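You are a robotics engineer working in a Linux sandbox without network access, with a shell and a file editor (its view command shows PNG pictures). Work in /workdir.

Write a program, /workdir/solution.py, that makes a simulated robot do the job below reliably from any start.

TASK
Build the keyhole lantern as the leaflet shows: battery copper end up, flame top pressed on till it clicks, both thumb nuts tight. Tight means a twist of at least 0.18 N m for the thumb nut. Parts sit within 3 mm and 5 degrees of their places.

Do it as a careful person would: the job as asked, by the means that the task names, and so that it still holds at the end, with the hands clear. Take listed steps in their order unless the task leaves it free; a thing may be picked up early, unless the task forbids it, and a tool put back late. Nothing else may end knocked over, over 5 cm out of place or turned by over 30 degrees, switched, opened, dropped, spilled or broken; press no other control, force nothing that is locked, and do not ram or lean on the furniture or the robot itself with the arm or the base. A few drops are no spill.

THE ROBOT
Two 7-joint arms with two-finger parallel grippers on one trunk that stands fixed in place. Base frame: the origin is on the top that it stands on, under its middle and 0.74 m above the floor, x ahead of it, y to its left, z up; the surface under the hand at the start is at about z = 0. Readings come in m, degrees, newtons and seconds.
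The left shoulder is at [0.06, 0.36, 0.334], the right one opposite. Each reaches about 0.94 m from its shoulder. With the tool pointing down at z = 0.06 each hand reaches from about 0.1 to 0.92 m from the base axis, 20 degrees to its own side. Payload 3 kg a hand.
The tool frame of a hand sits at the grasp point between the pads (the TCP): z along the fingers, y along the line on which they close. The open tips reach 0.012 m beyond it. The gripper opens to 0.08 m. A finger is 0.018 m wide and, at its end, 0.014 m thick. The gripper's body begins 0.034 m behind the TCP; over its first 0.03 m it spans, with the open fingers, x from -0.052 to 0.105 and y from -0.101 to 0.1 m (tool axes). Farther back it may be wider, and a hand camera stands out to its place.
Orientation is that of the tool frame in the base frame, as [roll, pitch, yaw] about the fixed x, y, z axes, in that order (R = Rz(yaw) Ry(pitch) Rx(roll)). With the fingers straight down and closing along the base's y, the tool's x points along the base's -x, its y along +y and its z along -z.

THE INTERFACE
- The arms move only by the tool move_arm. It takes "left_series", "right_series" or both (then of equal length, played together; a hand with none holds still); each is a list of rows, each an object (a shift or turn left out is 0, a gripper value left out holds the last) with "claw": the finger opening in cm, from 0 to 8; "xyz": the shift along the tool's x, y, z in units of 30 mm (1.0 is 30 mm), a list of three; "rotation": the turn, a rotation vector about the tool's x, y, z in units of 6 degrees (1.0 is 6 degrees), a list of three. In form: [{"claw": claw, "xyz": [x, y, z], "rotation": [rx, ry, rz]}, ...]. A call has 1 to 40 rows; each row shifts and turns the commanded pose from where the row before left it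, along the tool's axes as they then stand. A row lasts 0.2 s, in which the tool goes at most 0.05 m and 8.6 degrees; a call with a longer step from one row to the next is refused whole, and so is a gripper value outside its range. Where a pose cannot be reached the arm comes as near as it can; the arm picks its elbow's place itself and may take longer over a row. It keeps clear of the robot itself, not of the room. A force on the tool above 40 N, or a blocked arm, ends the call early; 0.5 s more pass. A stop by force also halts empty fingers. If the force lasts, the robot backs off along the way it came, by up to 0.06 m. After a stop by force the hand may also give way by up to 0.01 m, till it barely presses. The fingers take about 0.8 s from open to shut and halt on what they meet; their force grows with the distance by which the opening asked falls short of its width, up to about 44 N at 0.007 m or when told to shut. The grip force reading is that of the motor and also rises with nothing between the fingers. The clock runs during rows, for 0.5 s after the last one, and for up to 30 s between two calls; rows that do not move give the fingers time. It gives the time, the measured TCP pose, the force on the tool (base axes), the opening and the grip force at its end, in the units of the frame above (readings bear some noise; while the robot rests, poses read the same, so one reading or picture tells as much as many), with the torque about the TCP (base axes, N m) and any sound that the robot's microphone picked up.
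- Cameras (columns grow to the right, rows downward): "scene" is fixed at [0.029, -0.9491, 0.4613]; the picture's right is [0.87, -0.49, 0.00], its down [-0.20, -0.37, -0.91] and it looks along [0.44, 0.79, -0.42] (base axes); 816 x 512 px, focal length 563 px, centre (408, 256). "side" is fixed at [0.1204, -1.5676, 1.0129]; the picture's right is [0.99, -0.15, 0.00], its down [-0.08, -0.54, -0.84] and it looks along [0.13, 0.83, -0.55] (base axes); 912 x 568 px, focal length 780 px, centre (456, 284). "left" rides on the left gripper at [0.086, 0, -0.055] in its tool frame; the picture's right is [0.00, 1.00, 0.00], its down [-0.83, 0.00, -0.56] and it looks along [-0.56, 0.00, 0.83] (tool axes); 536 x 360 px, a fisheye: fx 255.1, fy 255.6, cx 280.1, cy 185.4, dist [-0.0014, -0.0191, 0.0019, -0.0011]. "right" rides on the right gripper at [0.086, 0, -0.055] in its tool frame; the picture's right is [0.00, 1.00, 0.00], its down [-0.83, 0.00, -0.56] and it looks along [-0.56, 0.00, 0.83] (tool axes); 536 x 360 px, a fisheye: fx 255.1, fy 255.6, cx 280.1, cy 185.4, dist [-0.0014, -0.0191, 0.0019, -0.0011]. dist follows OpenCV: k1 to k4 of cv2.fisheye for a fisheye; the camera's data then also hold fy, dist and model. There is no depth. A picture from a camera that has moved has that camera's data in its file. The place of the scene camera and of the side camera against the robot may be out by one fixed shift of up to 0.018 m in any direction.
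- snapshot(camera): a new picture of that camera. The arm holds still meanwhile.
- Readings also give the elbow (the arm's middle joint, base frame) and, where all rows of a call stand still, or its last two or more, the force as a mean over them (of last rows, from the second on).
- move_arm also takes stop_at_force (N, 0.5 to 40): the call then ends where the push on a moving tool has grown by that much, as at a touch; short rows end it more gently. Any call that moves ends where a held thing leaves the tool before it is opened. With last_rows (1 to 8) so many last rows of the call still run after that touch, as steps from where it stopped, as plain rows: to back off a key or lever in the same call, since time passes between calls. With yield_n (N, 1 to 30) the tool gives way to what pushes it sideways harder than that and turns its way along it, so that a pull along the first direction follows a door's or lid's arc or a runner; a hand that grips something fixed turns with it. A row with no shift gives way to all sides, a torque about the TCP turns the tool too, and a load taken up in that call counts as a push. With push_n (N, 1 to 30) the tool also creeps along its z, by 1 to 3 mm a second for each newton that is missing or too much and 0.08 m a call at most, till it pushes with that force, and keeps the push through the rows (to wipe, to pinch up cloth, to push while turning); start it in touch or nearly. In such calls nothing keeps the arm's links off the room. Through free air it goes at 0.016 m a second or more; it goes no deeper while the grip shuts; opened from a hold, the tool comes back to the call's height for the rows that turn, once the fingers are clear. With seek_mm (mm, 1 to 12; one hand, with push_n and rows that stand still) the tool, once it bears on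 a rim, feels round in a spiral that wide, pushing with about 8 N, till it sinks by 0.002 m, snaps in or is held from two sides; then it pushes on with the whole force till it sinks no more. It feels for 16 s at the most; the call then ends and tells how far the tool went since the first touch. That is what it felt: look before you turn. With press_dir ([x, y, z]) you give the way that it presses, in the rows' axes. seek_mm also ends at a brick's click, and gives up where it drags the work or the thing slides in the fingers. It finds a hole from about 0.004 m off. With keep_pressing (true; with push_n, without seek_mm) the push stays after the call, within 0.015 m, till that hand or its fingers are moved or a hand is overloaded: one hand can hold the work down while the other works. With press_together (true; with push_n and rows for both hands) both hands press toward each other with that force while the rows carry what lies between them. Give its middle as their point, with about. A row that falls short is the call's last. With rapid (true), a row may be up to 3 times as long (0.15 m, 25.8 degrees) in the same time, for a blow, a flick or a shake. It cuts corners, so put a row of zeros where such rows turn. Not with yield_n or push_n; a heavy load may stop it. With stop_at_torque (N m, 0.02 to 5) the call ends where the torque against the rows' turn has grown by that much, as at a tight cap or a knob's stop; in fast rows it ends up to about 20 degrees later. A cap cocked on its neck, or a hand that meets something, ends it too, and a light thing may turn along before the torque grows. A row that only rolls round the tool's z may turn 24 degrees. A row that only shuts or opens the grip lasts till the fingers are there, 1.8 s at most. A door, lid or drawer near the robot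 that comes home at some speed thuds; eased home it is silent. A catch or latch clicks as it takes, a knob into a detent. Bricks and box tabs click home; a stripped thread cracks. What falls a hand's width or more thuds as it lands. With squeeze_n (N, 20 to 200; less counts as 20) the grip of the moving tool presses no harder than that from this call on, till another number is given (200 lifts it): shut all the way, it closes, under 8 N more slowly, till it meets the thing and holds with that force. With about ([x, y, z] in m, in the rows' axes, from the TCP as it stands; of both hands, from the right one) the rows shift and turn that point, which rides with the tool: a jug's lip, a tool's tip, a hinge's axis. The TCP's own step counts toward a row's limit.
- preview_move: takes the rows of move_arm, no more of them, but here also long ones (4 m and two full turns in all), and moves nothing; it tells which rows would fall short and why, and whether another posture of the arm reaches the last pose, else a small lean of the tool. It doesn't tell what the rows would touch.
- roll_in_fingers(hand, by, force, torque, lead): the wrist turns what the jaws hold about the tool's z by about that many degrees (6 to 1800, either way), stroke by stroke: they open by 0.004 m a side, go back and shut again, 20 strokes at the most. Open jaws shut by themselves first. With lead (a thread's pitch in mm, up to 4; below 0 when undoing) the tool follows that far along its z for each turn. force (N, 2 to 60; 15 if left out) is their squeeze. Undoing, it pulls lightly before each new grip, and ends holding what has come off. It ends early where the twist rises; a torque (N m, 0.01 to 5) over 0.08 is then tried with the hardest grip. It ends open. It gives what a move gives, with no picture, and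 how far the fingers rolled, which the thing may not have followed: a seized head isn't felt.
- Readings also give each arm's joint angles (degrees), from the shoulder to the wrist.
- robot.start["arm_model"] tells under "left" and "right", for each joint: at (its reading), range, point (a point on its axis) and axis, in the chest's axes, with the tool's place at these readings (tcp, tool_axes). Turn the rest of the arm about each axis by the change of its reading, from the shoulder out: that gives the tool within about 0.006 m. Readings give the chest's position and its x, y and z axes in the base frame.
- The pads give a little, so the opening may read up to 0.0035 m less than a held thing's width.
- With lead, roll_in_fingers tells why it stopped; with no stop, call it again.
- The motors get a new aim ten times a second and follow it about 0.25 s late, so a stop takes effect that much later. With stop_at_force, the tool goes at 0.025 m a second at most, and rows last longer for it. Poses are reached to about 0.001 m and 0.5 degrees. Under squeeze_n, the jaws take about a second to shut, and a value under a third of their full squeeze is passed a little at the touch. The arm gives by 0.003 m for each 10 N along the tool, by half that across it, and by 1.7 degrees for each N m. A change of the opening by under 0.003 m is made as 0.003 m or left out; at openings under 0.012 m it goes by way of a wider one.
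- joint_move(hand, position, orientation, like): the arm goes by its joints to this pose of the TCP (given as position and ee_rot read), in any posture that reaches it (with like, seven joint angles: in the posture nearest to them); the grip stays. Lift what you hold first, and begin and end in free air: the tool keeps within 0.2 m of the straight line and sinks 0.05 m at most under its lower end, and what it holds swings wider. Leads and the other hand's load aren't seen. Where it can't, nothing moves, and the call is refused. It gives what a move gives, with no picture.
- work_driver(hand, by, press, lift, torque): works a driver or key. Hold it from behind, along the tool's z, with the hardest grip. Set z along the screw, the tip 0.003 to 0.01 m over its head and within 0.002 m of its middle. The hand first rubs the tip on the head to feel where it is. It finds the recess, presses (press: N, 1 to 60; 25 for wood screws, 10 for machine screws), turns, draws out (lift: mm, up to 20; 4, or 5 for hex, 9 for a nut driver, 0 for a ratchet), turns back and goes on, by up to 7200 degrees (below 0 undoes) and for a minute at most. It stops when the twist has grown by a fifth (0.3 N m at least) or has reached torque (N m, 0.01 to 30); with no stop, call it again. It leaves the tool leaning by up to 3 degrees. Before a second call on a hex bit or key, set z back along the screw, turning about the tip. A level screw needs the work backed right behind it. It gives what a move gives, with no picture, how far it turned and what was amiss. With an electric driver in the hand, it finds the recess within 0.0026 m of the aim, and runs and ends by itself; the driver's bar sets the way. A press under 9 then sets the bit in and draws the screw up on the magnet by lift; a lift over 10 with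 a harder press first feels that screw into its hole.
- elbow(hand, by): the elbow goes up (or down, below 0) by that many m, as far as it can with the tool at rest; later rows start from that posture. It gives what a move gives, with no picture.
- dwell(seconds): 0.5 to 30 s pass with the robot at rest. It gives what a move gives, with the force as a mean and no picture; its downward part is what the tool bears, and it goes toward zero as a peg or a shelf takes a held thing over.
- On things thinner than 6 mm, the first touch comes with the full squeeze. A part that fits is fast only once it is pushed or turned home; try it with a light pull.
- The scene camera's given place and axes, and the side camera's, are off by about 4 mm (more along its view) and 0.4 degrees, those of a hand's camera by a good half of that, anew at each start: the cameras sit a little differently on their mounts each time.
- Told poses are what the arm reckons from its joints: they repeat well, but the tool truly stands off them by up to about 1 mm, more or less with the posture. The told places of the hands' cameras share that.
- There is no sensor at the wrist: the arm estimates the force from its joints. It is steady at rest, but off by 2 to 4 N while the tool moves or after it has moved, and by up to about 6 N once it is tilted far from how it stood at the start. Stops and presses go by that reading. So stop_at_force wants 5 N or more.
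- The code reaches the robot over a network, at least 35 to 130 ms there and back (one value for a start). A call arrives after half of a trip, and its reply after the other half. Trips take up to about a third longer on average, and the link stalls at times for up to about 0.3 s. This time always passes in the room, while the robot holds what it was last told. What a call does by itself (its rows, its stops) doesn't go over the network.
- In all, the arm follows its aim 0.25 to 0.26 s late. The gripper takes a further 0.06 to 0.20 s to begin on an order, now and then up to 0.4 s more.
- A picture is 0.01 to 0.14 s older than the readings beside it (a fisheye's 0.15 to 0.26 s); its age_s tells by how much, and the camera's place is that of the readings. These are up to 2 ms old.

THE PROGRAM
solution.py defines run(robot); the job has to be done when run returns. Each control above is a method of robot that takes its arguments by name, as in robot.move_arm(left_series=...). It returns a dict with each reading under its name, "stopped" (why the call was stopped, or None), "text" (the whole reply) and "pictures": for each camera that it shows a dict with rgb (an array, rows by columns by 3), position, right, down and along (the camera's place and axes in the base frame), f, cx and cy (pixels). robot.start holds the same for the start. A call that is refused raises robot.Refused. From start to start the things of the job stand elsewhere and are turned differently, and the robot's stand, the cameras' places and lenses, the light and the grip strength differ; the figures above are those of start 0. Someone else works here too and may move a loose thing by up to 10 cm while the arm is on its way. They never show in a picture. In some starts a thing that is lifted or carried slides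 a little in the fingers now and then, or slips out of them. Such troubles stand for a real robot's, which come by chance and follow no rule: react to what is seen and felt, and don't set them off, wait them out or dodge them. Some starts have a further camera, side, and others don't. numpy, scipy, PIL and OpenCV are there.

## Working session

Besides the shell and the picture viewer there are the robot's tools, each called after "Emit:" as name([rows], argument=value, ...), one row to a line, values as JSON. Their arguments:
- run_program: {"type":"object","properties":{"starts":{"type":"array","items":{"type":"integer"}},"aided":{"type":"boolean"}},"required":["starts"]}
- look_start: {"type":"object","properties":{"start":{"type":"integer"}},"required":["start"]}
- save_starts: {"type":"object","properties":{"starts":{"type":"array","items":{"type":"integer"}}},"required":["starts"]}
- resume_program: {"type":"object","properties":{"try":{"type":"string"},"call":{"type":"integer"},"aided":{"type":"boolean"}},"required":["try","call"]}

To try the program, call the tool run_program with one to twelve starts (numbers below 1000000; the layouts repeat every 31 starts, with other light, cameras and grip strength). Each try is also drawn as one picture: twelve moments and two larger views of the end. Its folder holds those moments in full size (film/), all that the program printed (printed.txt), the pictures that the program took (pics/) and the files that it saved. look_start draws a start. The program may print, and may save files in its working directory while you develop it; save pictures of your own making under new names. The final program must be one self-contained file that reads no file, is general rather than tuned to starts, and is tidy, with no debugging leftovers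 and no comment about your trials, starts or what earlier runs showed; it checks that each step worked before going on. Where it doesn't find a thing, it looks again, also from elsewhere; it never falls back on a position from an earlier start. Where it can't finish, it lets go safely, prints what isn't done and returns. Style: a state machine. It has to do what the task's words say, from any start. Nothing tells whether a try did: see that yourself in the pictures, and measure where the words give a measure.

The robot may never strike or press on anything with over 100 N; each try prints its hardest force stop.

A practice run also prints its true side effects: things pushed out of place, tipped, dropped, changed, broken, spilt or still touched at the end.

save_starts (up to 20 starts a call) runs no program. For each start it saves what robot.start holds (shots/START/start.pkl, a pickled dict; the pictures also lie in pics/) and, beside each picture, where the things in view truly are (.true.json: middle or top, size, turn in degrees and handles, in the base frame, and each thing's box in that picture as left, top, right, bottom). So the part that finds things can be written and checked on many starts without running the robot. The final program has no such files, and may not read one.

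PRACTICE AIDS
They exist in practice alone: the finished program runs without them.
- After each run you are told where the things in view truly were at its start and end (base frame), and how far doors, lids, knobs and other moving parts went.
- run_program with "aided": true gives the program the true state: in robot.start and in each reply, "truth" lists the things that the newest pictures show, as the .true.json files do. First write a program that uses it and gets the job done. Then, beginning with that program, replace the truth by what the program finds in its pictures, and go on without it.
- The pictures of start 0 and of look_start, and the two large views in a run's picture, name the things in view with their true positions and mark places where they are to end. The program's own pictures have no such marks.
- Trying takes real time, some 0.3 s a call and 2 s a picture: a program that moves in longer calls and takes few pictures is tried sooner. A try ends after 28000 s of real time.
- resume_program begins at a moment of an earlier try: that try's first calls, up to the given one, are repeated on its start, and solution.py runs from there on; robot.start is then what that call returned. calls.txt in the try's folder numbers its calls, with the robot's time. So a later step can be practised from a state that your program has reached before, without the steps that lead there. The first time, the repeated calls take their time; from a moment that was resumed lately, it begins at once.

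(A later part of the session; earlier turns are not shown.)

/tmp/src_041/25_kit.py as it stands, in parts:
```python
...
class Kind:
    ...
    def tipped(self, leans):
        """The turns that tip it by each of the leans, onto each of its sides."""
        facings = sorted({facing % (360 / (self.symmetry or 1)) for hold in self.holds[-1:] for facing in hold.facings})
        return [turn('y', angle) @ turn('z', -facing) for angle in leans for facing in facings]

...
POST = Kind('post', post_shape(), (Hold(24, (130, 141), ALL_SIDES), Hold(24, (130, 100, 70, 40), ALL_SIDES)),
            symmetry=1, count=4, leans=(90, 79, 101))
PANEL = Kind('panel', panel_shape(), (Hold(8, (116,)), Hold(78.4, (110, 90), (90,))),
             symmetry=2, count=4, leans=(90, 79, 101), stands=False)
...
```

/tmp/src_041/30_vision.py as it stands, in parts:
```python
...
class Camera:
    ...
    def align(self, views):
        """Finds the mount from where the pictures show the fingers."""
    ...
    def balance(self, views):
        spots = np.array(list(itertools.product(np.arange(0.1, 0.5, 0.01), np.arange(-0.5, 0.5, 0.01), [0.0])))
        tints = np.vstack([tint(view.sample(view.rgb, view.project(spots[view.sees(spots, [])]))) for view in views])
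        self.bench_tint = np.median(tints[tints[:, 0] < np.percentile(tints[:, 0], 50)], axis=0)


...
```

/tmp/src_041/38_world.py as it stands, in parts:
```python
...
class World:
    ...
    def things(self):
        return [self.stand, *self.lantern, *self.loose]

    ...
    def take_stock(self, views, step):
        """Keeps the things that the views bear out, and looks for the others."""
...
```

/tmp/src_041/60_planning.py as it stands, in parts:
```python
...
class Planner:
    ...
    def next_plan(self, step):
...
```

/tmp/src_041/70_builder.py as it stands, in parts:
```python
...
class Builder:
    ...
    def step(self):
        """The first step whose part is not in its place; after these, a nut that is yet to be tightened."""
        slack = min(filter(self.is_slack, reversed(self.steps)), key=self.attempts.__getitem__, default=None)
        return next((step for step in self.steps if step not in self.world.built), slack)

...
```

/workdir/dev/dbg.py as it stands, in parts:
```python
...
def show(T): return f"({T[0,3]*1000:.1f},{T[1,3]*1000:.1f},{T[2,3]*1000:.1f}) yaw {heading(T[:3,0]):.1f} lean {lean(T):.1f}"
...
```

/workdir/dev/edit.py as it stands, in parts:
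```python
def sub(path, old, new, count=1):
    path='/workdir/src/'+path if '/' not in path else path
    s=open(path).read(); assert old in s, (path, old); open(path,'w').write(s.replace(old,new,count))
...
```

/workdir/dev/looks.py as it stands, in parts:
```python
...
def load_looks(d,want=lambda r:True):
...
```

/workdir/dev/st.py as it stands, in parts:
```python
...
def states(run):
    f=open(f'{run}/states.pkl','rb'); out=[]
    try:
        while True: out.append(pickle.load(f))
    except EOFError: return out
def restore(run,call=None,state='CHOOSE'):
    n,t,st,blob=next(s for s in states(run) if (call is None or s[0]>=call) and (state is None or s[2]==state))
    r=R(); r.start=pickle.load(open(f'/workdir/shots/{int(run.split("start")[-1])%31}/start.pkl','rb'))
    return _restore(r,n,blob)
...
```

```bash
cd /workdir && cat src/25_kit.py src/38_world.py
```

```text
@dataclass(frozen=True)
class Hold:
    """Where the fingers can take a part (millimetres)."""
    width: float                # between the pads
    heights: tuple              # of the grasp point on the part, the best first
    facings: tuple = (0,)       # headings of the hand on the part, apart from its symmetry
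    rolls: tuple = (0,)         # turns of the hand against the part, which follows as the fingers close
    axis: str = 'x'             # the tool's axis for those turns
    aside: float = 0.0          # how far the grasp point is from the part's middle
    clearance: float = 1.5      # how far the fingertips stay above what the part lies on

    def tool(self, height, facing, pitch):
        """The tool's pose in the part's frame."""
        return shift(self.aside * MM, 0, height * MM) @ hand_down(facing, pitch)

    def plain(self, pitch=0):
        return self.tool(self.heights[0], self.facings[0], pitch)


@dataclass(frozen=True, eq=False)
class Kind:
    """A sort of thing, with the ways to hold it and the ways in which it may lie."""
    name: str
    shape: Shape
    holds: tuple = ()           # the first for when it is upright, the last for when it has fallen over
    symmetry: int = 0           # like looks in one turn about its upright; 0 if round
    count: int = 1
    leans: tuple = ()           # the leans at which it may lie when it has fallen over
    sway: float = 0.0           # how far off a stance it may be let go, and yet settle in it
    stands: bool = True         # whether it can be stood on the bench, or only in the rack
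    top: float = 0.0            # millimetres up to its flat top, where a fallen part may come to lie

    @property
    def plain_grip(self):
        return inverse(self.holds[0].plain())

    def twins(self, where):
        """The poses in which it looks and fits as in the given one."""
        return [where @ turn('z', yaw) for yaw in np.arange(0, 360, 360 / (self.symmetry or 48))]

    def tipped(self, leans):
        """The turns that tip it by each of the leans, onto each of its sides."""
        facings = sorted({facing % (360 / (self.symmetry or 1)) for hold in self.holds[-1:] for facing in hold.facings})
        return [turn('y', angle) @ turn('z', -facing) for angle in leans for facing in facings]

    @property
    def stances(self):
        return self.tipped([0])[:1] + self.tipped(self.leans)

    def middle(self, where):
        """The middle of what shows best of it."""
        heights = self.shape.paint[0][:, 2]
        return transform(where, UP * (heights.min() + heights.max()) / 2)

    def lying(self, stance):
        """The pose in which it touches the bench in that stance, with its middle over the origin."""
        return shift(*-self.middle(stance)[:2], -transform(stance, self.shape.skin)[:, 2].min()) @ stance

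    def yaws(self, stance, step):
        """The headings at which it looks different in that stance."""
        return np.arange(0, 360 if 1 < lean(stance) < 179 else 360 / self.symmetry if self.symmetry else 1, step)


ALL_SIDES = (0, 90, 180, 270)
BENCH = Kind('bench', bench_shape(), symmetry=1)
BASE = Kind('base', base_shape(), symmetry=2, top=DECK)
RACK = Kind('rack', rack_shape(), symmetry=2, top=25.6)
TRAY = Kind('tray', tray_shape(), symmetry=2, top=3)
BLOCK = Kind('block', block_shape(), symmetry=4)
DISH = Kind('dish', dish_shape(), (Hold(59, (17.5,)),), leans=(90, 180), sway=15)
BODY = Kind('candle body', body_shape(), (Hold(36, (32, 38, 21)),), leans=(90, 180), sway=15)
BATTERY = Kind('battery', battery_shape(), (Hold(14, (46, 52, 36)),), leans=(90,))
FLAME = Kind('flame top', flame_shape(), (Hold(36, (16,)),), leans=(90, 130), sway=15)
TUBE = Kind('amber tube', tube_shape(), (Hold(51, (84, 92)),), leans=(90,))
POST = Kind('post', post_shape(), (Hold(24, (130, 141), ALL_SIDES), Hold(24, (130, 100, 70, 40), ALL_SIDES)),
            symmetry=1, count=4, leans=(90, 79, 101))
PANEL = Kind('panel', panel_shape(), (Hold(8, (116,)), Hold(78.4, (110, 90), (90,))),
             symmetry=2, count=4, leans=(90, 79, 101), stands=False)
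ROOF = Kind('roof', roof_shape(), (Hold(44, (26.5,), (90,)),), symmetry=2, top=12.4)
HANDLE = Kind('handle', handle_shape(), (Hold(22, (48, 53), rolls=(0, -7, 7, -14, 14)),
                                         Hold(10, (25,), (90, 270), (0, -20, 20), 'z', aside=35, clearance=7.5)),
              symmetry=2, leans=(90,), sway=15)
NUT = Kind('thumb nut', nut_shape(), (Hold(26, (15,)),), count=2, leans=(90, 180, 54), sway=15)

LOOSE_KINDS = (ROOF, TRAY, HANDLE, TUBE, POST, PANEL, DISH, BLOCK, BODY, FLAME, NUT, BATTERY)
RACK_DEPTH = 18
RACK_SLOTS = ([(POST, shift(x * MM, y * MM, 12 * MM)) for x in (-24, -84) for y in (-40, 40)]
              + [(PANEL, shift(55 * MM, y * MM, 8 * MM)) for y in (-63, -21, 21, 63)])


@dataclass(frozen=True, eq=False)
class Step:
    """One line of the leaflet: a part and its seat on the base (millimetres)."""
    name: str
    kind: Kind
    place: tuple
    depth: float                # how far it slides, from where it has to fit down to its seat
    yaw: float = 0.0
    guides: tuple = ()          # the steps whose parts take it
    hover: float = 22.0         # the height over that fit from which it is lined up
    aside: float = 0.0          # how far back it is held for a look at the seat that it would hide
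    floor: float = 0.0          # how low the fingertips may go; the part slides the rest of the way
    slack: float = 2.0          # how far above its seat it may stop and yet be in
    twist: float = 0.0          # how far the hand can turn to either side to screw it down
    stances: tuple = ()         # the poses on the seat in which it may be let go, if it need not fit
    bearings: tuple = ()        # where its top had best point if it is left lying

    @property
    def seat(self):
        return shift(*np.multiply(self.place, MM)) @ turn('z', self.yaw)

    def poses(self, seat):
        """The poses in which its part may be let go at the seat."""
        return seat @ np.array(self.stances or self.kind.twins(np.eye(4)))

    def drawback(self, where):
        """What it will cost to go on with a part that is let go in this pose."""
        astray = 30 < lean(where) < 150 and all(abs(wrap(heading(where[:3, 2]) - bearing)) > 12 for bearing in self.bearings)
        return trouble_left(where) + 10 * astray

    def short(self, tool):
        """How far the hand has to stay above the pose that would seat the part."""
        return max(self.floor * MM - tip_height(tool), 0.0)


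def trouble_left(where):
    """What it will cost to stand a part up that lies so."""
    return np.interp(lean(where), (0, 20, 30, 120, 150), (0, 2, 13, 20, 40))


def stopover(part, lying, bearings):
    """A stop on the bench or in the rack. A fallen part may be left lying, to be turned on with the next grip."""
    kind, sway = part.kind, part.kind.sway * part.fallen
    if not (lying or kind.stands):
        return Step(kind.name, kind, None, RACK_DEPTH, slack=6)
    leans = [angle for angle in np.arange(-180, 180, 7.5) if any(abs(abs(angle) - aim) < sway + 1 for aim in (kind.leans if lying else [0]))]
    stances = [turn('z', yaw) @ stance for stance in map(kind.lying, kind.tipped(leans)) for yaw in np.arange(0, 360, 7.5)]
    return Step(kind.name, kind, None, 0, slack=15, stances=stances, bearings=bearings)


def leaflet_steps():
    dish = Step('dish', DISH, (0, 0, 18), 4)
    body = Step('candle body', BODY, (0, 0, 22), 6, guides=(dish,))
    battery = Step('battery', BATTERY, (0, 0, 26), 38, guides=(body,), floor=66, slack=12)
    flame = Step('flame top', FLAME, (0, 0, 64), 13, guides=(body,), slack=6)
    tube = Step('amber tube', TUBE, (0, 0, 28), 5, guides=(dish,), hover=85)
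    corners = [(-1, -1), (1, -1), (1, 1), (-1, 1)]
    posts = [Step(f'post {n + 1}', POST, (i * SOCKET, j * SOCKET, DECK - 14), 14, 90 * n, slack=6)
             for n, (i, j) in enumerate(corners)]
    panels = [Step(f'panel {n + 1}', PANEL, (*np.add(first.place, second.place)[:2] / 2, DECK), 130, 90 * n,
                   guides=(first, second), hover=18, floor=157 if n % 2 else 129, slack=15)
              for n, (first, second) in enumerate(zip(posts, posts[1:] + posts[:1]))]
    roof = Step('roof', ROOF, (0, 0, 152), ROD_TOP - 152, aside=75, slack=6)
    handle = Step('handle', HANDLE, (0, 0, 164), ROD_TOP - 164)
    nuts = [Step(f'thumb nut {n + 1}', NUT, (side * ROD_X, 0, 172), ROD_TOP - 172, 90 - 90 * side, floor=178, slack=1.3, twist=50)
            for n, side in enumerate(SIDES)]
    return [dish, body, battery, flame, tube, *posts, *panels, roof, handle, *nuts]


# ---------------------------------------------------------------- what stands where

RESTING = spread((5, 5, 0.3), (0.05, 0.05, 3))
LEANING = spread((2, 2, 1), (1.5, 1.5, 2))
SNUG = 2.5 * MM     # how near its seat a part has to be seen
LEAFLET = Shape(box((-2, 60), 425, (0, 306)))


def resting(thing, freedom=RESTING):
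    """The thing's pose as an unknown that is free along the bench's axes, however the thing lies."""
    return Unknown(thing, 'pose', freedom, pose(rotation=thing.pose[:3, :3].T))


def leanings(where):
    return [where @ turn(axis, angle) for axis in 'xy' for angle in (-6, -4, -2, 2, 4, 6)]


def shiftings(where):
    return [shift(x * MM, y * MM) @ where for x, y in itertools.product((-3, 0, 3), repeat=2)]


def merit(thing, views, scene):
    """How well the views bear the thing out: from about 0.4 up it is there, under 0.3 it is not."""
    return edge_support(thing, views, scene) * np.clip(colour_support(thing, views, scene) / 0.65, 0.5, 1.0)


def evidence(thing, views, scene):
    """How many more of the thing's edge points the views bear out than chance would."""
    return sum(len(Trace(thing, view, scene, 2)) for view in views) * max(edge_support(thing, views, scene) - 0.3, 0)


class World:
    """What the robot believes to stand on the bench."""

    SURE, PLAIN, CERTAIN = 0.4, 0.55, 0.68

    def __init__(self):
        self.stand = Thing(stand_shape(), np.eye(4))
        self.bench = self.base = None
        self.loose = []
        self.built = {}
        self.tried = set()      # the steps whose parts have been brought to their seats
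        self.hunches = {}       # for each kind, the finds that need a closer look

    @property
    def lantern(self):
        return [self.base, *self.built.values()] if self.base else []

    @property
    def things(self):
        return [self.stand, *self.lantern, *self.loose]

    @property
    def walls(self):
        """The wall and the leaflet; until they are seen, the nearest that they could be."""
        poses = [self.bench.pose] if self.bench else [turn('z', yaw) @ shift(0.48) for yaw in (-16, 16)]
        return [Thing(shape, where @ tilt) for where in poses
                for shape, tilt in ((BENCH.shape, np.eye(4)), (LEAFLET, turn('y', 29)))]

    def missing(self, kind):
        return kind.count - sum(thing.kind is kind for thing in self.things)

    def on_bench(self, where, margin=0.0):
        x, y, _ = transform(inverse(self.bench.pose), where[:3, 3])
        return -0.62 + margin < x < 0.19 - margin and abs(y) < 0.64 - margin

    def is_free(self, thing):
        """Whether it takes up no room that is known to be taken."""
        cores = transform(thing.pose, thing.shape.core)
        return all(np.mean(other.gap(cores) < (-4 * MM if other is self.base else 0)) < 0.25 for other in self.things[1:])

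    def is_racked(self, where):
        return any(rack.gap(where[:3, 3]) < -4 * MM for rack in self.loose if rack.kind is RACK)

    def is_movable(self, thing):
        """Whether it is a part that may be put aside."""
        return bool(thing.kind.holds) and not self.is_racked(thing.pose)

    def is_over_base(self, thing):
        return bool(np.any(np.all(np.abs(transform(inverse(self.base.pose), thing.points())[:, :2]) < (0.085, 0.06), axis=1)))

    @property
    def tops(self):
        """The things with flat tops, each with the height of its top."""
        return {thing: thing.pose[2, 3] + thing.kind.top * MM for thing in self.things[1:] if thing.kind.top}

    def ground(self, place):
        """The height of what lies under the place: the bench, or a flat thing on it."""
        return max((top for thing, top in self.tops.items() if thing.gap([*place[:2], top - MM]) < 0), default=0.0)

    def candidates(self, kind, stances, overhead, heights=(0.0,)):
        """The likeliest poses for a thing of the kind, in any of the stances and on ground of any of the heights."""
        def allowed(where):
            borne = abs(self.ground(kind.middle(where)) - height) < MM
            return borne and self.on_bench(where) and self.is_free(replace(model, pose=where))

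        for height, stance in itertools.product(heights, stances):
            model = Thing(kind.shape, raised(kind.lying(stance), height))
            yaws = kind.yaws(stance, min(12.0, 0.5 / np.ptp(model.points()[:, :2], axis=0).max()))
            yield from overhead.places(model, yaws, 2 if height else 4, allowed)

    def best_of(self, kind, poses, views, freedom=RESTING):
        """The thing that the views bear out best, fitted from each of the poses, and its merit."""
        found = []
        for where in poses:
            thing = Thing(kind.shape, where, kind)
            fit([thing], views, self.things, [resting(thing, freedom)], (4, 3, 2))
            if self.is_free(thing):
                found.append((thing, merit(thing, views, self.things)))
        return max(found, key=lambda pair: pair[1], default=(None, 0.0))

    def refit(self, thing, views):
        """Fits a loose thing where it was seen before, or else leaning or shifted a little, and gives its merit."""
        self.loose = [other for other in self.loose if other is not thing]
        before = thing.pose
        fit([thing], views, self.things, [resting(thing, spread((3, 3, 0.7), (0.05, 0.05, 2)))], (8, 4, 2))
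        score = merit(thing, views, self.things)
        for poses, freedom in ((shiftings(before), RESTING), (leanings(before), LEANING)):
            if score < self.PLAIN:
                other, better = self.best_of(thing.kind, poses, views, freedom)
                dbg('   leaning', round(score, 2), round(better, 2), other and show(other.pose))
                if better > max(score + 0.15, self.SURE):
                    thing.pose, score = other.pose, better
        self.loose.append(thing)
        return score

    def rivals(self, thing):
        """The poses that the thing's may have been mistaken for."""
        kind, place = thing.kind, thing.kind.middle(thing.pose)
        if kind in (POST, PANEL) and not thing.fallen:
            return [thing.pose @ stance for stance in kind.tipped([0])[1:]]
        spot = shift(*place[:2], self.ground(place)) @ turn('z', heading(thing.pose[:3, 2]))
        return [spot @ turn('z', yaw) @ kind.lying(stance) for stance in kind.stances for yaw in kind.yaws(stance, 180 if kind.symmetry else 20)]

    def examine(self, thing, views):
        """Like refit, for close views, which may also show that the thing lies in another stance."""
        score, before = self.refit(thing, views), raised(thing.pose, 1.0)
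        scene = [other for other in self.things if other is not thing]
        end_on = abs(unit(views[-1].pose[:3, 3] - thing.kind.middle(thing.pose)) @ thing.pose[:3, 2]) > 0.9
        bar = (1.03 if thing.kind.symmetry else 2 if end_on else 1.15) * evidence(thing, views, scene)
        while np.linalg.norm(thing.kind.middle(thing.pose) - thing.kind.middle(before)) > 3 * MM:
            before = thing.pose
            for other in [replace(thing, pose=where) for where in self.rivals(thing)]:
                fit([other], views, scene, [resting(other, spread((5, 5, 0.3), (0.05, 0.05, 10)))], (8, 4, 2))
                if evidence(other, views, scene) > bar and merit(other, views, scene) > self.SURE:
                    dbg('   stance', round(bar), round(evidence(other, views, scene)), show(other.pose))
                    thing.pose, bar, score = other.pose, evidence(other, views, scene), merit(other, views, scene)
        return score

    def free_slots(self, kind):
        slots = [rack.pose @ slot for rack in self.loose if rack.kind is RACK for owner, slot in RACK_SLOTS if owner is kind]
        return [slot for slot in slots if self.is_free(Thing(kind.shape, slot))]

    def search(self, kind, overhead, step):
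        """Looks for one more thing of the kind: in the rack, at the step's seat, standing, fallen, or on another thing."""
        slots = [where for slot in self.free_slots(kind) for where in (slot, *leanings(slot))]
        if step in self.tried and step.kind is kind:
            slots += [raised(self.seat(step), up * MM) for up in np.arange(0, step.depth + 4, 3)]
        upright, *fallen = kind.stances
        tops = self.tops.values() if kind.holds else ()
        stages = ((slots, self.CERTAIN), (self.candidates(kind, [upright], overhead), self.CERTAIN),
                  (self.candidates(kind, [upright], overhead, tops), self.CERTAIN if kind.count < 4 else self.SURE),
                  (self.candidates(kind, fallen, overhead), self.PLAIN), (self.candidates(kind, fallen, overhead, tops), 0))
        found = [(None, self.SURE)]
        for poses, enough in stages:
            found = sorted(found + [self.best_of(kind, [where], overhead.views) for where in poses], key=lambda pair: -pair[1])
            best, score = found[0]
            dbg('search', kind.name, round(score, 2), best and show(best.pose))
            if score > enough:
                break
        if kind.leans and (score < self.PLAIN and not (best and kind.symmetry) or best.fallen):
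            hunches = []
            for thing, score in found:
                if thing and score > 0.2 and all(distance(thing.pose, other.pose) > 0.03 for other in hunches):
                    hunches.append(thing)
            self.hunches.setdefault(kind, []).extend(hunches[:4])
        return best

    def find_fixtures(self, overhead):
        """Finds the bench by its leaflet, and the base on it; they also show how the cameras are mounted."""
        views = overhead.views
        poses = overhead.places(Thing(BENCH.shape, np.eye(4)), np.arange(-30, 30, 0.75), 3, lambda where: where[0, 3] > 0.3)
        benches = [Thing(BENCH.shape, where, BENCH) for where in poses]
        for bench in benches:
            fit([bench], views, [], [resting(bench)], (8, 4, 2))
        self.bench = max(benches, key=lambda bench: edge_support(bench, views, []), default=None)
        if self.bench:
            self.base, _ = self.best_of(BASE, self.candidates(BASE, [np.eye(4)], overhead), views)
        if self.base:
            self.adjust(views)
            dbg('fixtures', show(self.bench.pose), edge_support(self.bench, views, []), show(self.base.pose), merit(self.base, views, []))
        if not self.base or min(edge_support(self.bench, views, []), merit(self.base, views, [])) < 0.3:
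            self.bench = self.base = None

    def find_rack(self, overhead):
        """Finds the rack along with the posts and panels in it, which hide much of it."""
        def stocked(where):
            rack = Thing(RACK.shape, where, RACK)
            parts = [Thing(kind.shape, where @ slot, kind) for kind, slot in RACK_SLOTS if self.missing(kind)]
            fit([rack], views, self.things + parts, [resting(rack)], (4, 3, 2))
            for part in parts:
                part.pose = rack.pose @ inverse(where) @ part.pose
            scores = [merit(thing, views, self.things + [rack, *parts]) for thing in (rack, *parts)]
            dbg('rack', show(rack.pose), np.round(scores, 2))
            return sorted(zip(scores, (rack, *parts)), key=lambda pair: -pair[0])

        views = overhead.views
        poses = [twin for where in itertools.islice(self.candidates(RACK, [np.eye(4)], overhead), 2) for twin in RACK.twins(where)]
        for score, thing in max(map(stocked, poses), key=lambda pairs: sum(score for score, _ in pairs), default=[]):
            if score > 0.25 and self.missing(thing.kind):
                self.loose.append(thing)

    def adjust(self, views):
        """Fits the things and the cameras' mounts to all the views at once."""
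        things = [self.bench, *self.things[1:]]
        free = [self.bench, *self.loose] if self.built else things
        unknowns = [Unknown(camera, 'mount', MOUNTING) for camera in {view.camera for view in views}]
        unknowns += [resting(thing, spread((3, 3, 0.1), (0.03, 0.03, 2))) for thing in free]
        fit(things, views, self.things, unknowns, (3, 2, 2), fingers=True)

    def take_stock(self, views, step):
        """Keeps the things that the views bear out, and looks for the others."""
        overhead, self.hunches = Overhead(views), {}
        if not self.base:
            self.find_fixtures(overhead)
        if not self.base:
            return
        merits = {thing: self.refit(thing, views) for thing in list(self.loose)}
        dbg('merits', [(thing.kind.name, round(score, 2)) for thing, score in merits.items()])
        self.loose = [thing for thing in self.loose if merits[thing] > self.PLAIN]
        if self.missing(RACK):
            self.find_rack(overhead)
        for kind in LOOSE_KINDS:
            while self.missing(kind) and (thing := self.search(kind, overhead, step)):
                self.loose.append(thing)
        for thing, score in merits.items():
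            if score > 0.25 and self.missing(thing.kind) and self.is_free(thing):
                self.loose.append(thing)
        self.adjust(views)

    def sits(self, part, step):
        """Whether the part is where the step wants it."""
        seats = step.kind.twins(self.seat(step))
        return part.kind is step.kind and distance(part.pose, seats[0]) < SNUG and any(
            lean(part.pose) < 3 and angle_between(part.pose, seat) < 8 for seat in seats)

    def seat(self, step):
        """Where the step's part belongs, following the parts that take it as they truly stand."""
        seat = self.base.pose @ step.seat
        if not step.guides:
            return seat
        points = np.array([[transform(where, [0, 0, (step.place[2] + step.depth - guide.place[2]) * MM])
                            for where in (self.base.pose @ guide.seat, self.built[guide].pose)] for guide in step.guides])
        meant, found = points[:, 0], points[:, 1]
        skew = wrap(heading(found[-1] - found[0]) - heading(meant[-1] - meant[0]))
        return shift(*(found - meant).mean(axis=0)[:2]) @ seat @ turn('z', skew)
```

```bash
cd /workdir && cat src/60_planning.py
```

```text
# ---------------------------------------------------------------- ways for the arms

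LIMIT = 60.0        # the most that a way may cost for being crowded
CRUISE = 0.24       # how high the lowest point of hand and load travels
FRONT = 0.16        # how far before the stand the hands travel
STEEPEST = 61.0     # how far the fingers may lean from the upright
LENS = shift(0.0856, 0.0, -0.0546)
NO_LOAD = np.zeros((0, 3))
SHY = 22.0          # how many millimetres the arms keep from the robot of their own accord
TRUNK = (Thing(Shape(drum(22 + 2 * SHY, (60, 1000))), shift(0.015) @ turn('y', -13)),
         Thing(Shape(*(drum(132 + 2 * SHY, (0, 300), x=60, y=side * 360) for side in SIDES)), np.eye(4)))


def crowding(gap, comfort):
    """A cost that is 1 at the comfortable gap and grows fast below it."""
    return (comfort / np.maximum(gap, 1e-5)) ** 2


@dataclass
class Visit:
    """A way down to a tool pose: from a gate high up, along the fingers to a knee, and from there straight down."""
    gate: np.ndarray
    knee: np.ndarray
    tool: np.ndarray
    twist: float = 0.0      # how far the hand turns to either side when it is there
    drawback: float = 0.0   # what it costs apart from crowding
    posture: np.ndarray = None
    cost: float = np.inf

    @classmethod
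    def to(cls, tool, load, straight, twist=0.0, drawback=0.0):
        knee = raised(tool, straight)
        rise = max(CRUISE - transform(knee, np.vstack([load, [0, 0, 0.012]]))[:, 2].min(), 0.0)
        x, y = -tool[:2, 2] * min(rise, 0.15)
        if knee[0, 3] + x < FRONT:
            x, y = FRONT - knee[0, 3], 0.0
        return cls(shift(x, y, rise) @ knee, knee, tool, twist, drawback)

    @property
    def stages(self):
        return [self.gate, self.knee, self.tool, *(self.tool @ turn('z', side * self.twist) for side in SIDES if self.twist)]


class Room:
    """What one arm has to keep clear of, with the other in a given posture."""

    def __init__(self, world, arm, other, other_posture):
        self.arm, self.chain = arm, arm.chain
        self.fixtures = [world.stand, *TRUNK, *world.walls]
        self.cloud = np.vstack([-UP, *(thing.points() for thing in world.things[1:])])
        self.tree = cKDTree(self.cloud)
        self.other_balls = other.chain.balls(other_posture)[0], other.chain.ball_radii + SHY * MM
        self.picks = {}     # the best visit for each grasp that has been weighed

    def wide_gaps(self, joints, tools, points):
        """For each posture, the room that the arm and the tool's points have from the fixtures and the robot."""
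        links, balls, radii = self.chain.ball_links, self.chain.balls(joints), self.chain.ball_radii
        moving, trunk = (links >= 3) & (links < 7), links <= 2
        centres = np.concatenate([balls[:, moving], points @ tools[:, :3, :3].transpose(0, 2, 1) + tools[:, None, :3, 3]], axis=1)
        sizes = np.concatenate([radii[moving], np.zeros(len(points))])
        outer = np.concatenate([links[moving] == 6, np.ones(len(points), bool)])
        gaps = np.min([fixture.gap(centres.reshape(-1, 3)) for fixture in self.fixtures], axis=0).reshape(len(tools), -1)
        others, other_radii = self.other_balls
        gaps = np.minimum(gaps, (np.linalg.norm(centres[:, :, None] - others, axis=-1) - other_radii).min(axis=-1))
        own = np.linalg.norm(centres[:, outer, None] - balls[:, None, trunk], axis=-1) - radii[trunk]
        gaps[:, outer] = np.minimum(gaps[:, outer], own.min(axis=-1))
        arm = np.minimum(self.tree.query(balls[:, moving], distance_upper_bound=0.2)[0], balls[:, moving, 2]) - radii[moving]
        return np.minimum((gaps - sizes).min(axis=1), arm.min(axis=1))

    def hand_cost(self, tool, opening):
        """How crowded the fingers and the rest of the hand are by the things on the bench."""
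        hand = hand_shape(opening)
        points = transform(inverse(tool), self.cloud[self.cloud[:, 2] > tool[2, 3] - 0.04])
        points = points[hand.bounds.gap(points) < 0.02]
        gaps = np.array([solid.gap(points).min(initial=0.05) for solid in hand.solids])
        height = transform(tool, hand.hull[hand.hull[:, 2] < -0.03])[:, 2].min()
        return crowding(gaps[:FINGER_SOLIDS].min(), 3 * MM) + crowding(min(gaps[FINGER_SOLIDS:].min(), height), 5 * MM)

    def arm_costs(self, stages, opening):
        """For each run of tool poses: the posture at its start, and how crowded and cramped the arm gets on the way."""
        starts, reached = self.chain.postures(stages[:, 0])
        joints, costs, hull = starts, np.zeros(len(stages)), hand_shape(opening).hull
        for tools in stages.swapaxes(0, 1):
            joints, there = self.chain.solve(tools, joints, rounds=7)
            reached &= there
            costs = np.maximum(costs, crowding(self.wide_gaps(joints, tools, hull), 20 * MM) + crowding(self.chain.slack(joints), 10.0))
        return starts, np.where(reached, costs, np.inf)

    def best_visit(self, visits, opening, load, limit=LIMIT):
        """The least crowded of the visits, with its posture and cost filled in."""
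        best, hull = Visit(None, None, None), hand_shape(opening).hull
        visits = [visit for visit in visits if visit.drawback < limit and not self.arm.is_barred(visit.tool)]
        if not visits:
            return best
        gates, costs = self.arm_costs(np.array([visit.stages for visit in visits]), opening)
        costs += [visit.drawback for visit in visits]
        for index in np.argsort(costs):
            if costs[index] < min(best.cost, limit):
                visit = visits[index]
                cost = costs[index] + self.hand_cost(visit.tool, opening)
                if cost < min(best.cost, limit) and lean(visit.tool) < 175:
                    cost = max(cost, *(costs[index] + self.hand_cost(raised(visit.tool, up), opening) for up in (0.02, 0.04, 0.06)))
                    swept = np.vstack([transform(tool, np.vstack([load, hull])) for tool in glide(visit.knee, visit.gate, 0.02)])
                    cost += crowding(self.tree.query(swept, distance_upper_bound=0.1)[0].min(), 10 * MM)
                    cost += crowding(min(fixture.gap(swept).min() for fixture in self.fixtures), 5 * MM)
                if cost < min(best.cost, limit):
                    best = replace(visit, posture=gates[index], cost=cost)
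        return best

    def route_cost(self, postures, points):
        joints = np.vstack([np.linspace(before, after, 2 + int(np.abs(after - before).max() / 4))
                            for before, after in zip(postures, postures[1:])])
        tools = self.chain.tools(joints)
        swept = np.vstack([transform(tool, points) for tool in tools])
        low = min(self.tree.query(swept, distance_upper_bound=0.1)[0].min(), swept[:, 2].min() - 0.1)
        effort = np.abs(np.diff(postures, axis=0)).max(axis=1).sum() / 200 + 0.3 * len(postures)
        return effort + crowding(low, 30 * MM) + crowding(self.wide_gaps(joints, tools, points).min(), 30 * MM)

    def legs(self, start, end):
        """The joints' way from start to end, cut up till the tool keeps near a straight line on each leg."""
        places = self.chain.tools(np.linspace(start, end, 9))[:, :3, 3]
        bulge = np.linalg.norm(places - np.linspace(places[0], places[-1], 9), axis=1).max()
        if bulge < 0.09 and places[:, 2].min() > min(places[0, 2], places[-1, 2]) - 0.025:
            return [end]
        return self.legs(start, (start + end) / 2) + self.legs((start + end) / 2, end)

    def route(self, start, end, points):
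        """The postures by which the arm gets from start to end through free air."""
        ends = np.array([start, end])
        lifted, _ = self.chain.solve(raised(self.chain.tools(ends), 0.12), ends)
        hubs = [shift(x, y * self.arm.outward, 0.48) @ hand_down(0) for x, y in ((0.34, 0.1), (0.33, 0.4))]
        hubs, _ = self.chain.postures(np.array(hubs))
        hubs[:, 6] = ends[:, 6].mean()
        options = [[start, *via, end] for via in ([], lifted[:1], lifted[1:], lifted, hubs[:1], hubs[1:])]
        options += [[start, lifted[0], hub, lifted[1], end] for hub in hubs]
        strays = np.random.default_rng(0).normal(ends.mean(axis=0), (25, 15, 25, 20, 30, 25, 30), (150, 7))
        options += [[start, stray, end] for stray in strays[self.chain.slack(strays) > 5]]
        costs = []
        for option in options:
            costs.append(self.route_cost(np.array(option), points))
            if min(costs) < max(3, len(costs) / 3):
                break
        dbg('   route', len(costs), round(min(costs), 1))
        if min(costs) > 100:
            raise Refusal('no free way for the arm')
        postures = options[np.argmin(costs)]
        return [leg for pair in zip(postures, postures[1:]) for leg in self.legs(*pair)]


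# ---------------------------------------------------------------- how to take a part to its place

@dataclass
class Grasp:
    """A way to hold a part."""
    cost: float
    options: list       # tool poses, each with the part's pose in the tool's frame once the fingers have closed
    widths: tuple       # the least and the most millimetres that may lie between the pads
    roll: np.ndarray = field(default_factory=lambda: np.eye(4))     # how the hand is turned against the part before that


@dataclass
class Plan:
    arm: Arm
    part: Thing
    goal: Step          # its step, or a stop on the bench on the way there
    seat: np.ndarray
    cost: float
    widths: tuple
    pick: Visit = None
    place: Visit = None
    reach: np.ndarray = None    # the tool's pose in the part's frame, before the fingers close
    grip: np.ndarray = None     # the part's pose in the tool's frame, once they have closed
    origin: np.ndarray = None   # where the part was taken up
    misses: int = 0             # how often it has not gone in, or not got tight
    threaded: bool = False      # whether it may have caught on its rod, so that the lantern would come along
    thread: float = 0.0         # millimetres that it has yet to be screwed down
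    mended: bool = False        # whether it has had a second go at its seat
    returning: bool = False     # whether it is on its way back to its origin

    def opening(self, margin):
        """The opening that leaves so many millimetres on each side of the part."""
        return min(OPEN, (max(self.widths) + 2 * margin) * MM)


def deepened(tool, part, hold):
    """The tool's pose with the fingertips past its grasp point, but clear of what the part lies on."""
    return raised(tool, max(tool[2, 3] - 12 * MM, transform(part.pose, part.shape.hull)[:, 2].min() + hold.clearance * MM) - tip_height(tool))


def grasps(part):
    """The proper ways to hold the part, upright ones first."""
    hold, twins, unturned = part.kind.holds[-1 if part.fallen else 0], part.kind.twins(part.pose), 90 * (lean(part.pose) > 110)
    slants = sorted(itertools.product(np.arange(-180, 180, 7.5), hold.rolls), key=lambda slant: np.hypot(slant[0], 4 * slant[1]))
    for (pitch, roll), (rank, height), facing in itertools.product(slants, enumerate(hold.heights), hold.facings):
        reach, options = hold.tool(height, facing, pitch), []
        for twin in twins:
            tool = twin @ reach
            if abs(tool[2, 1]) < 0.12 and lean(tool) > 180 - STEEPEST:
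                tool = deepened(tool, part, hold)
                options.append((tool @ turn(hold.axis, roll), inverse(tool) @ twin))
                slant = max(180 - lean(tool), abs(pitch) - unturned)
        if options:
            yield Grasp((slant / 20) ** 2 + (roll / 5) ** 2 + rank, options, (hold.width, hold.width), turn(hold.axis, roll))


def pinches(part):
    """Rough holds across any side of a round part that has fallen over, good only for getting it out of a tight place."""
    twin = min(part.kind.twins(part.pose), key=lambda twin: abs(twin[2, 1]))
    for pitch, skew in itertools.product(range(-30, 46, 15), range(0, 360, 30)):
        tool = deepened(shift(*part.kind.middle(twin)) @ hand_down(heading(twin[:3, 2]) + skew, pitch), part, part.kind.holds[0])
        across = transform(inverse(tool), part.points())[:, 1]
        tools = [shift(*unit(tool[:2, 0]) * aside * MM) @ tool @ shift(y=(across.min() + across.max()) / 2) for aside in (0, -4, 4)]
        if np.ptp(across) < OPEN - 8 * MM:
            yield Grasp(12 + 10 * (skew % 90 > 0) + (pitch / 20) ** 2, [(tool, inverse(tool) @ twin) for tool in tools],
                        (12, round(np.ptp(across) / MM)))


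def put_downs(goal, seat, grip):
    """The visits that would bring a part in the given grip to its seat."""
    load = transform(grip, goal.kind.shape.hull)
    tools = goal.poses(seat) @ inverse(grip)
    short = goal.short(tools[0])
    straight = (goal.depth + goal.hover) * MM + 0.02 - short
    if goal.twist:
        # The strokes clear the handle only with the camera along it, and the rod shows best from outside.
        return [Visit.to(raised(tool, short), load, straight, goal.twist, 2 - 2 * tool[:3, 0] @ seat[:3, 0]) for tool in tools
                if lean(tool) > 172 and abs(tool[:3, 1] @ seat[:3, 1]) > 0.997]
    steepest = 32 if goal.depth and goal.kind not in (POST, PANEL) else STEEPEST
    tools = [tool for tool in tools if abs(tool[2, 1]) < 0.15 and lean(tool) > 180 - steepest]
    return [Visit.to(raised(tool, short), load, straight, drawback=goal.drawback(tool @ grip)) for tool in tools]


def placing(room, plan, limit=LIMIT):
    """The best of the plan's put-downs."""
    load = transform(plan.grip, plan.part.shape.hull)
    return room.best_visit(put_downs(plan.goal, plan.seat, plan.grip), plan.opening(4), load, min(limit, LIMIT))


def picking(room, plan, grasp):
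    """The best visit for taking the plan's part up in that grasp."""
    part, (tool, grip) = plan.part, grasp.options[0]
    if (key := (part, grasp.widths, tool.tobytes())) not in room.picks:
        load, straight = transform(grip, part.shape.hull), np.clip(tool[2, 3] + 0.03, 0.06, 0.18)
        room.picks[key] = room.best_visit([Visit.to(tool, load, straight) for tool, _ in grasp.options], plan.opening(6), load)
    return room.picks[key]


def cheapest_plan(rooms, part, goal, seat, limit):
    """The best plan under the limit for taking the part to the seat; with no goal, only for taking it up."""
    best, rough = None, not part.kind.symmetry and 20 < lean(part.pose) < 160 and (not goal or goal.bearings)
    for grasp, room in itertools.product([*grasps(part), *(pinches(part) if rough else ())], rooms):
        if grasp.cost > limit or np.linalg.norm(part.pose[:3, 3] - room.chain.shoulder) > 0.92:
            continue
        plan = Plan(room.arm, part, goal, seat, grasp.cost, grasp.widths)
        plan.pick = picking(room, plan, grasp)
        plan.cost += plan.pick.cost
        if plan.cost < limit:
            plan.grip = next(grip for tool, grip in grasp.options if np.array_equal(tool, plan.pick.tool))
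            plan.reach = inverse(plan.grip) @ grasp.roll
            plan.cost += placing(room, plan, limit - plan.cost).cost if goal else 0.0
        if plan.cost < limit:
            best, limit = plan, plan.cost
    return best


class Planner:
    """Chooses the next part to move, the arm for it and the grasp."""

    DETOUR = 8.0        # the cost of standing a part on a clear spot on its way
    NEAR = 0.25         # how near things have to be to get in each other's way

    def __init__(self, world, arms):
        self.world, self.arms = world, arms

    def rooms(self, world):
        return [Room(world, arm, other, other.berth_posture) for arm, other in (self.arms, self.arms[::-1])]

    def clear_spots(self, part, shunned=()):
        """The places with most room around them, a few on each third of the bench, far from the shunned things."""
        others = np.vstack([thing.points() for thing in [*self.world.things, self.world.walls[1]] if thing is not part])
        spots = np.array(list(itertools.product(np.arange(0.18, 0.6, 0.02), np.arange(-0.58, 0.59, 0.02))))
        reach = np.min([np.linalg.norm(spots - arm.chain.shoulder[:2], axis=1) for arm in self.arms], axis=0)
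        spots = spots[(reach > 0.32) & [self.world.on_bench(shift(*spot), 0.14) for spot in spots]]
        spots = spots[[all(distance(shift(*spot), thing.pose) > self.NEAR for thing in shunned) for spot in spots]]
        room = cKDTree(others[:, :2]).query(spots)[0] - np.linalg.norm(part.shape.bounds.half[:2])
        room = np.minimum(room, 0.11) - 0.03 * np.linalg.norm(spots - part.pose[:2, 3], axis=1)
        chosen = []
        for spot in spots[np.argsort(-room)][:np.count_nonzero(room > 0)]:
            neighbours = [other for other in chosen if round(other[1] / 0.4) == round(spot[1] / 0.4)]
            if len(neighbours) < 3 and all(np.linalg.norm(spot - other) > 0.09 for other in neighbours):
                chosen.append(spot)
        return [shift(*spot) for spot in chosen]

    @staticmethod
    def bearings(rooms, kind, spot):
        """The headings in which a part that lies on the spot is easy to grip aslant, as it has to be to stand it up."""
        yaws, hold = np.arange(0, 360, 22.5), kind.lying(kind.tipped([90])[0]) @ kind.holds[-1].plain(pitch=45)
        tools = np.array([spot @ turn('z', yaw) @ hold for yaw in yaws])
        stages = np.array([Visit.to(tool, NO_LOAD, 0.06).stages for tool in tools])
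        costs = np.min([room.arm_costs(stages, OPEN)[1] for room in rooms], axis=0)
        return yaws[costs + [rooms[0].hand_cost(raised(tool, 0.01), OPEN) for tool in tools] < 3].tolist()

    def stops(self, part, shunned=()):
        """The places where the part can be stood."""
        return self.clear_spots(part, shunned) if part.kind.stands else self.world.free_slots(part.kind)

    def detour(self, rooms, part, stops, limit):
        """The best plan for standing the part on one of the stops, or else for laying it so that the next grip can."""
        best, pick = None, cheapest_plan(rooms, part, None, None, limit)
        for lying, spots in enumerate([stops, self.clear_spots(part) if part.fallen else []]):
            for spot in spots:
                if pick and pick.cost + lying * trouble_left(turn('y', 90)) < limit:
                    goal = stopover(part, lying, self.bearings(rooms, part.kind, spot) if lying else ())
                    if plan := cheapest_plan(rooms, part, goal, spot, limit):
                        best, limit = plan, plan.cost - 1.5
        return best

    def rescue(self, rooms, step):
        """A plan for moving out a part that has fallen on the lantern or that the step would shut in, if there is one."""
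        ahead = copy(self.world)
        ahead.built = {**self.world.built, step: Thing(step.kind.shape, self.world.seat(step))}
        later = self.rooms(ahead)
        for part in self.world.loose:
            if not self.world.is_movable(part) or distance(part.pose, ahead.base.pose) > self.NEAR:
                continue
            if self.world.is_over_base(part):
                if part.kind is step.kind and (plan := self.fetch(rooms, step, [part], LIMIT + trouble_left(part.pose))):
                    return plan
                limit = LIMIT
            elif part.kind is step.kind or cheapest_plan(later, part, None, None, 3.0):
                continue
            else:
                now = cheapest_plan(rooms, part, None, None, LIMIT)
                limit = now.cost + 10 if now and not cheapest_plan(later, part, None, None, now.cost + 3) else 0
            if limit and (plan := self.detour(rooms, part, self.stops(part, [ahead.base]), limit + 2 * trouble_left(part.pose))):
                return plan
        return None

    def errand(self, rooms, part, step, visits, opening):
        """The best plan for one of the visits with an empty hand."""
        found = [(room.best_visit(visits, opening, NO_LOAD), room.arm) for room in rooms]
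        visit, arm = min(found, key=lambda pair: pair[0].cost)
        plan = Plan(arm, part, step, self.world.seat(step), visit.cost, (step.kind.holds[0].width,) * 2,
                    place=visit, grip=step.kind.plain_grip)
        return plan if plan.cost < LIMIT else None

    def inspection(self, part, step):
        """The best plan for a close, slanting look at the part."""
        place, visits = part.kind.middle(part.pose), []
        for height, pitch, yaw in itertools.product((0.06, 0.12, 0.2), (0, 15, 30), range(0, 360, 20)):
            tool = shift(*place) @ hand_down(yaw, pitch) @ shift(z=-height - part.shape.bounds.half[2])
            if not any(thing.hides((tool @ LENS)[:3, 3], place[None], 4 * MM)[0] for thing in self.world.things if thing is not part):
                visits.append(Visit.to(tool, NO_LOAD, 0.02, drawback=60 * height))
        return self.errand(self.rooms(self.world), part, step, visits, OPEN)

    def fetch(self, rooms, step, parts, limit):
        """The best plan for bringing one of the parts to the step's seat, or to a spot from which it gets there more easily."""
        best, seat = None, self.world.seat(step)
        for part in parts:
            if plan := cheapest_plan(rooms, part, step, seat, limit):
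                best, limit = plan, plan.cost - 0.5
        for part in parts:
            if self.world.is_movable(part) and cheapest_plan(rooms, part, None, None, limit - self.DETOUR):
                onward, least = [], LIMIT
                for spot in self.stops(part):
                    if plan := cheapest_plan(rooms, replace(part, pose=spot), step, seat, least + 3):
                        onward, least = [*onward, plan], min(least, plan.cost)
                stops = [plan.part.pose for plan in onward if plan.cost < least + 3]
                if plan := self.detour(rooms, part, stops, limit - self.DETOUR - (least if best and best.goal is step else 0)):
                    best = replace(plan, cost=plan.cost + self.DETOUR)
                    limit = best.cost
        return best

    def make_way(self, rooms, step, parts, limit):
        """A plan for moving out a thing without which one of the parts could be had under the limit, if there is one."""
        def remoteness(thing):
            return min((distance(thing.pose, part.pose) for part in parts), default=np.inf)

        cleared = copy(self.world)
        for other in sorted(self.world.loose, key=remoteness):
            if self.world.is_movable(other) and 0 < remoteness(other) < self.NEAR:
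                cleared.loose = [thing for thing in cleared.loose if thing is not other]
                if self.fetch(self.rooms(cleared), step, parts, limit):
                    if plan := self.detour(rooms, other, self.stops(other, parts), limit):
                        return plan
        return None

    def next_plan(self, step):
        rooms = self.rooms(self.world)
        if step in self.world.built:
            visits = put_downs(step, self.world.seat(step), step.kind.plain_grip)
            return self.errand(rooms, self.world.built[step], step, visits, (step.kind.holds[0].width + 8) * MM)
        if plan := self.rescue(rooms, step):
            return plan
        parts = [thing for thing in self.world.loose if thing.kind is step.kind]
        allowance = min((trouble_left(part.pose) for part in parts), default=0.0)
        plan = self.fetch(rooms, step, parts, LIMIT + allowance)
        cost = plan.cost if plan else LIMIT + allowance
        if cost > 2 * (self.DETOUR + allowance):
            plan = self.make_way(rooms, step, parts, cost - self.DETOUR / 2) or plan
        return plan
```

```bash
cd /workdir && python3 - <<'E'
exec(open('dev/edit.py').read())
sub('src/25_kit.py', "return self.tipped([0])[:1] + self.tipped(self.leans)", "return [np.eye(4), *self.tipped(self.leans)]")
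E
grep -n "stances" src/*.py; cat dev/t_survey.py; cat dev/edit.py; ls runs/041_start18
```

```text
src/25_kit.py:49:    def stances(self):
src/25_kit.py:107:    stances: tuple = ()         # the poses on the seat in which it may be let go, if it need not fit
src/25_kit.py:116:        return seat @ np.array(self.stances or self.kind.twins(np.eye(4)))
src/25_kit.py:139:    stances = [turn('z', yaw) @ stance for stance in map(kind.lying, kind.tipped(leans)) for yaw in np.arange(0, 360, 7.5)]
src/25_kit.py:140:    return Step(kind.name, kind, None, 0, slack=15, stances=stances, bearings=bearings)
src/38_world.py:93:    def candidates(self, kind, stances, overhead, heights=(0.0,)):
src/38_world.py:94:        """The likeliest poses for a thing of the kind, in any of the stances and on ground of any of the heights."""
src/38_world.py:99:        for height, stance in itertools.product(heights, stances):
src/38_world.py:135:        return [spot @ turn('z', yaw) @ kind.lying(stance) for stance in kind.stances for yaw in kind.yaws(stance, 180 if kind.symmetry else 20)]
src/38_world.py:161:        upright, *fallen = kind.stances
"""usage: t_survey.py 'RUN:CALL:KIND' ...  replays the first survey from that call on, then plans (negative call: the last survey)."""
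exec(open('/workdir/dev/st.py').read())
import time,sys
_d=dbg
def dbg(*a):
    if a[0]=='search' and a[1]==kind.name: print('  ',*a,round(time.time()-t))
for arg in sys.argv[1:]:
    run,call,kind=arg.split(':'); run='runs/'+run; kind=eval(kind); S=states(run)
    idx=[i for i,s in enumerate(S) if s[2]=='SURVEY' and s[0]>=int(call)]; i=idx[-1 if int(call)<0 else 0]
    b=restore(run,S[i][0],'SURVEY'); recs,_=load_looks(run,lambda r:S[i][0]<r['call']<=S[i+1][0])
    t=time.time(); print('==',arg); b.world.take_stock([r['view'] for r in recs],b.step)
    print('  hunches',[show(h.pose) for h in b.world.hunches.get(kind,[])])
    step=next(s for s in b.steps if s.kind is kind and s not in b.world.built)
    for n in range(4):
        t=time.time(); p=b.planner.next_plan(step)
        if not p: print('  none',round(time.time()-t)); break
        pl=placing(b.planner.rooms(b.world)[b.arms.index(p.arm)],p); new=pl.tool@p.grip
        print('  ',round(time.time()-t),'s',p.goal.name,p.arm.side,show(p.pick.tool),p.widths,round(p.cost,1),'->',show(pl.tool),round(lean(new)),flush=True)
        if p.goal is step: break
        k=p.part.kind; p.part.pose=new if lean(new)<1 or not k.sway else shift(*k.middle(new)[:2])@turn("z",heading(new[:3,2]))@k.lying(k.tipped([min((0,*k.leans),key=lambda a:abs(a-lean(new)))])[0])
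def sub(path, old, new, count=1):
    path='/workdir/src/'+path if '/' not in path else path
    s=open(path).read(); assert old in s, (path, old); open(path,'w').write(s.replace(old,new,count))
def between(path, first, last, new):
    """Replaces from the start of `first` up to the start of `last`."""
    path='/workdir/src/'+path if '/' not in path else path
    s=open(path).read(); a=s.index(first); b=s.index(last,a+1) if last else len(s); open(path,'w').write(s[:a]+new+s[b:])
calls.txt
film
film.png
log.txt
looks.pkl
pics
printed.txt
solution.py
states.pkl
```

```bash
cd /workdir && cat > dev/t_first.py <<'E'
"""usage: t_first.py RUN ...  replays the first survey of a run and plans the first step."""
exec(open('/workdir/dev/st.py').read())
import time,sys
def dbg(*a): pass
for run in sys.argv[1:]:
    run='runs/'+run; S=states(run)
    i=[i for i,s in enumerate(S) if s[2]=='SURVEY'][0]; end=S[i+1][0] if i+1<len(S) else 1e9
    b=restore(run,S[i][0],'SURVEY'); recs,_=load_looks(run,lambda r:S[i][0]<r['call']<=end)
    views=[r['view'] for r in recs]
    t=time.time()
    for cam in {v.camera for v in views}:
        own=[v for v in views if v.camera is cam]; cam.align(own); cam.balance(own)
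    b.world.take_stock(views,b.step)
    print(run,round(time.time()-t),[(t.kind.name,show(t.pose)) for t in b.world.things[1:] if t.kind not in (POST,PANEL)],len(b.world.things),{k.name:len(v) for k,v in b.world.hunches.items()})
    p=b.planner.next_plan(b.step); print(p.goal.name,p.cost)
E
timeout 500 python3 dev/t_first.py 041_start18 041_start22
```

```text
runs/041_start18 19 [('base', '(271.9,-75.5,-0.1) yaw 99.0 lean 0.0'), ('rack', '(332.3,205.9,0.3) yaw -77.0 lean 0.0'), ('roof', '(397.5,-272.1,-0.3) yaw 6.9 lean 0.0'), ('tray', '(169.5,152.8,-0.0) yaw 98.9 lean 0.0'), ('handle', '(384.6,-41.9,0.4) yaw 105.5 lean 0.0'), ('amber tube', '(576.0,-358.3,0.1) yaw 0.0 lean 0.0'), ('dish', '(324.4,-428.5,15.1) yaw 180.0 lean 180.0'), ('block', '(241.2,-406.2,-0.3) yaw 9.1 lean 0.0'), ('candle body', '(368.4,-521.4,-0.1) yaw -0.0 lean 0.0'), ('flame top', '(139.0,-482.2,-0.3) yaw -0.0 lean 0.0'), ('thumb nut', '(417.3,-428.9,-0.1) yaw -0.0 lean 0.0'), ('thumb nut', '(104.8,-200.6,-0.3) yaw -0.0 lean 0.0'), ('battery', '(261.7,-257.6,0.2) yaw 0.0 lean 0.0')] 22 {'dish': 3}
dish 32.53978028949378
runs/041_start22 19 [('base', '(308.8,217.1,-0.0) yaw 89.7 lean 0.0'), ('rack', '(408.0,486.9,0.2) yaw -86.6 lean 0.0'), ('roof', '(390.2,-141.1,-0.8) yaw 60.1 lean 0.0'), ('tray', '(244.5,458.4,0.2) yaw 89.8 lean 0.0'), ('handle', '(408.5,238.5,0.2) yaw 86.4 lean 0.0'), ('amber tube', '(431.3,60.3,0.4) yaw 0.0 lean 0.0'), ('dish', '(214.6,61.3,15.2) yaw 180.0 lean 180.0'), ('block', '(225.1,-104.4,-0.6) yaw -0.0 lean 0.0'), ('candle body', '(112.5,-195.2,-0.2) yaw -0.0 lean 0.0'), ('flame top', '(131.3,-91.3,-0.4) yaw -0.0 lean 0.0'), ('thumb nut', '(291.2,25.0,-0.4) yaw -0.0 lean 0.0'), ('thumb nut', '(117.7,100.5,-0.4) yaw -0.0 lean 0.0'), ('battery', '(73.1,77.3,0.1) yaw 0.0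 lean 0.0')] 22 {'dish': 4}
dish 32.74850554212445
```

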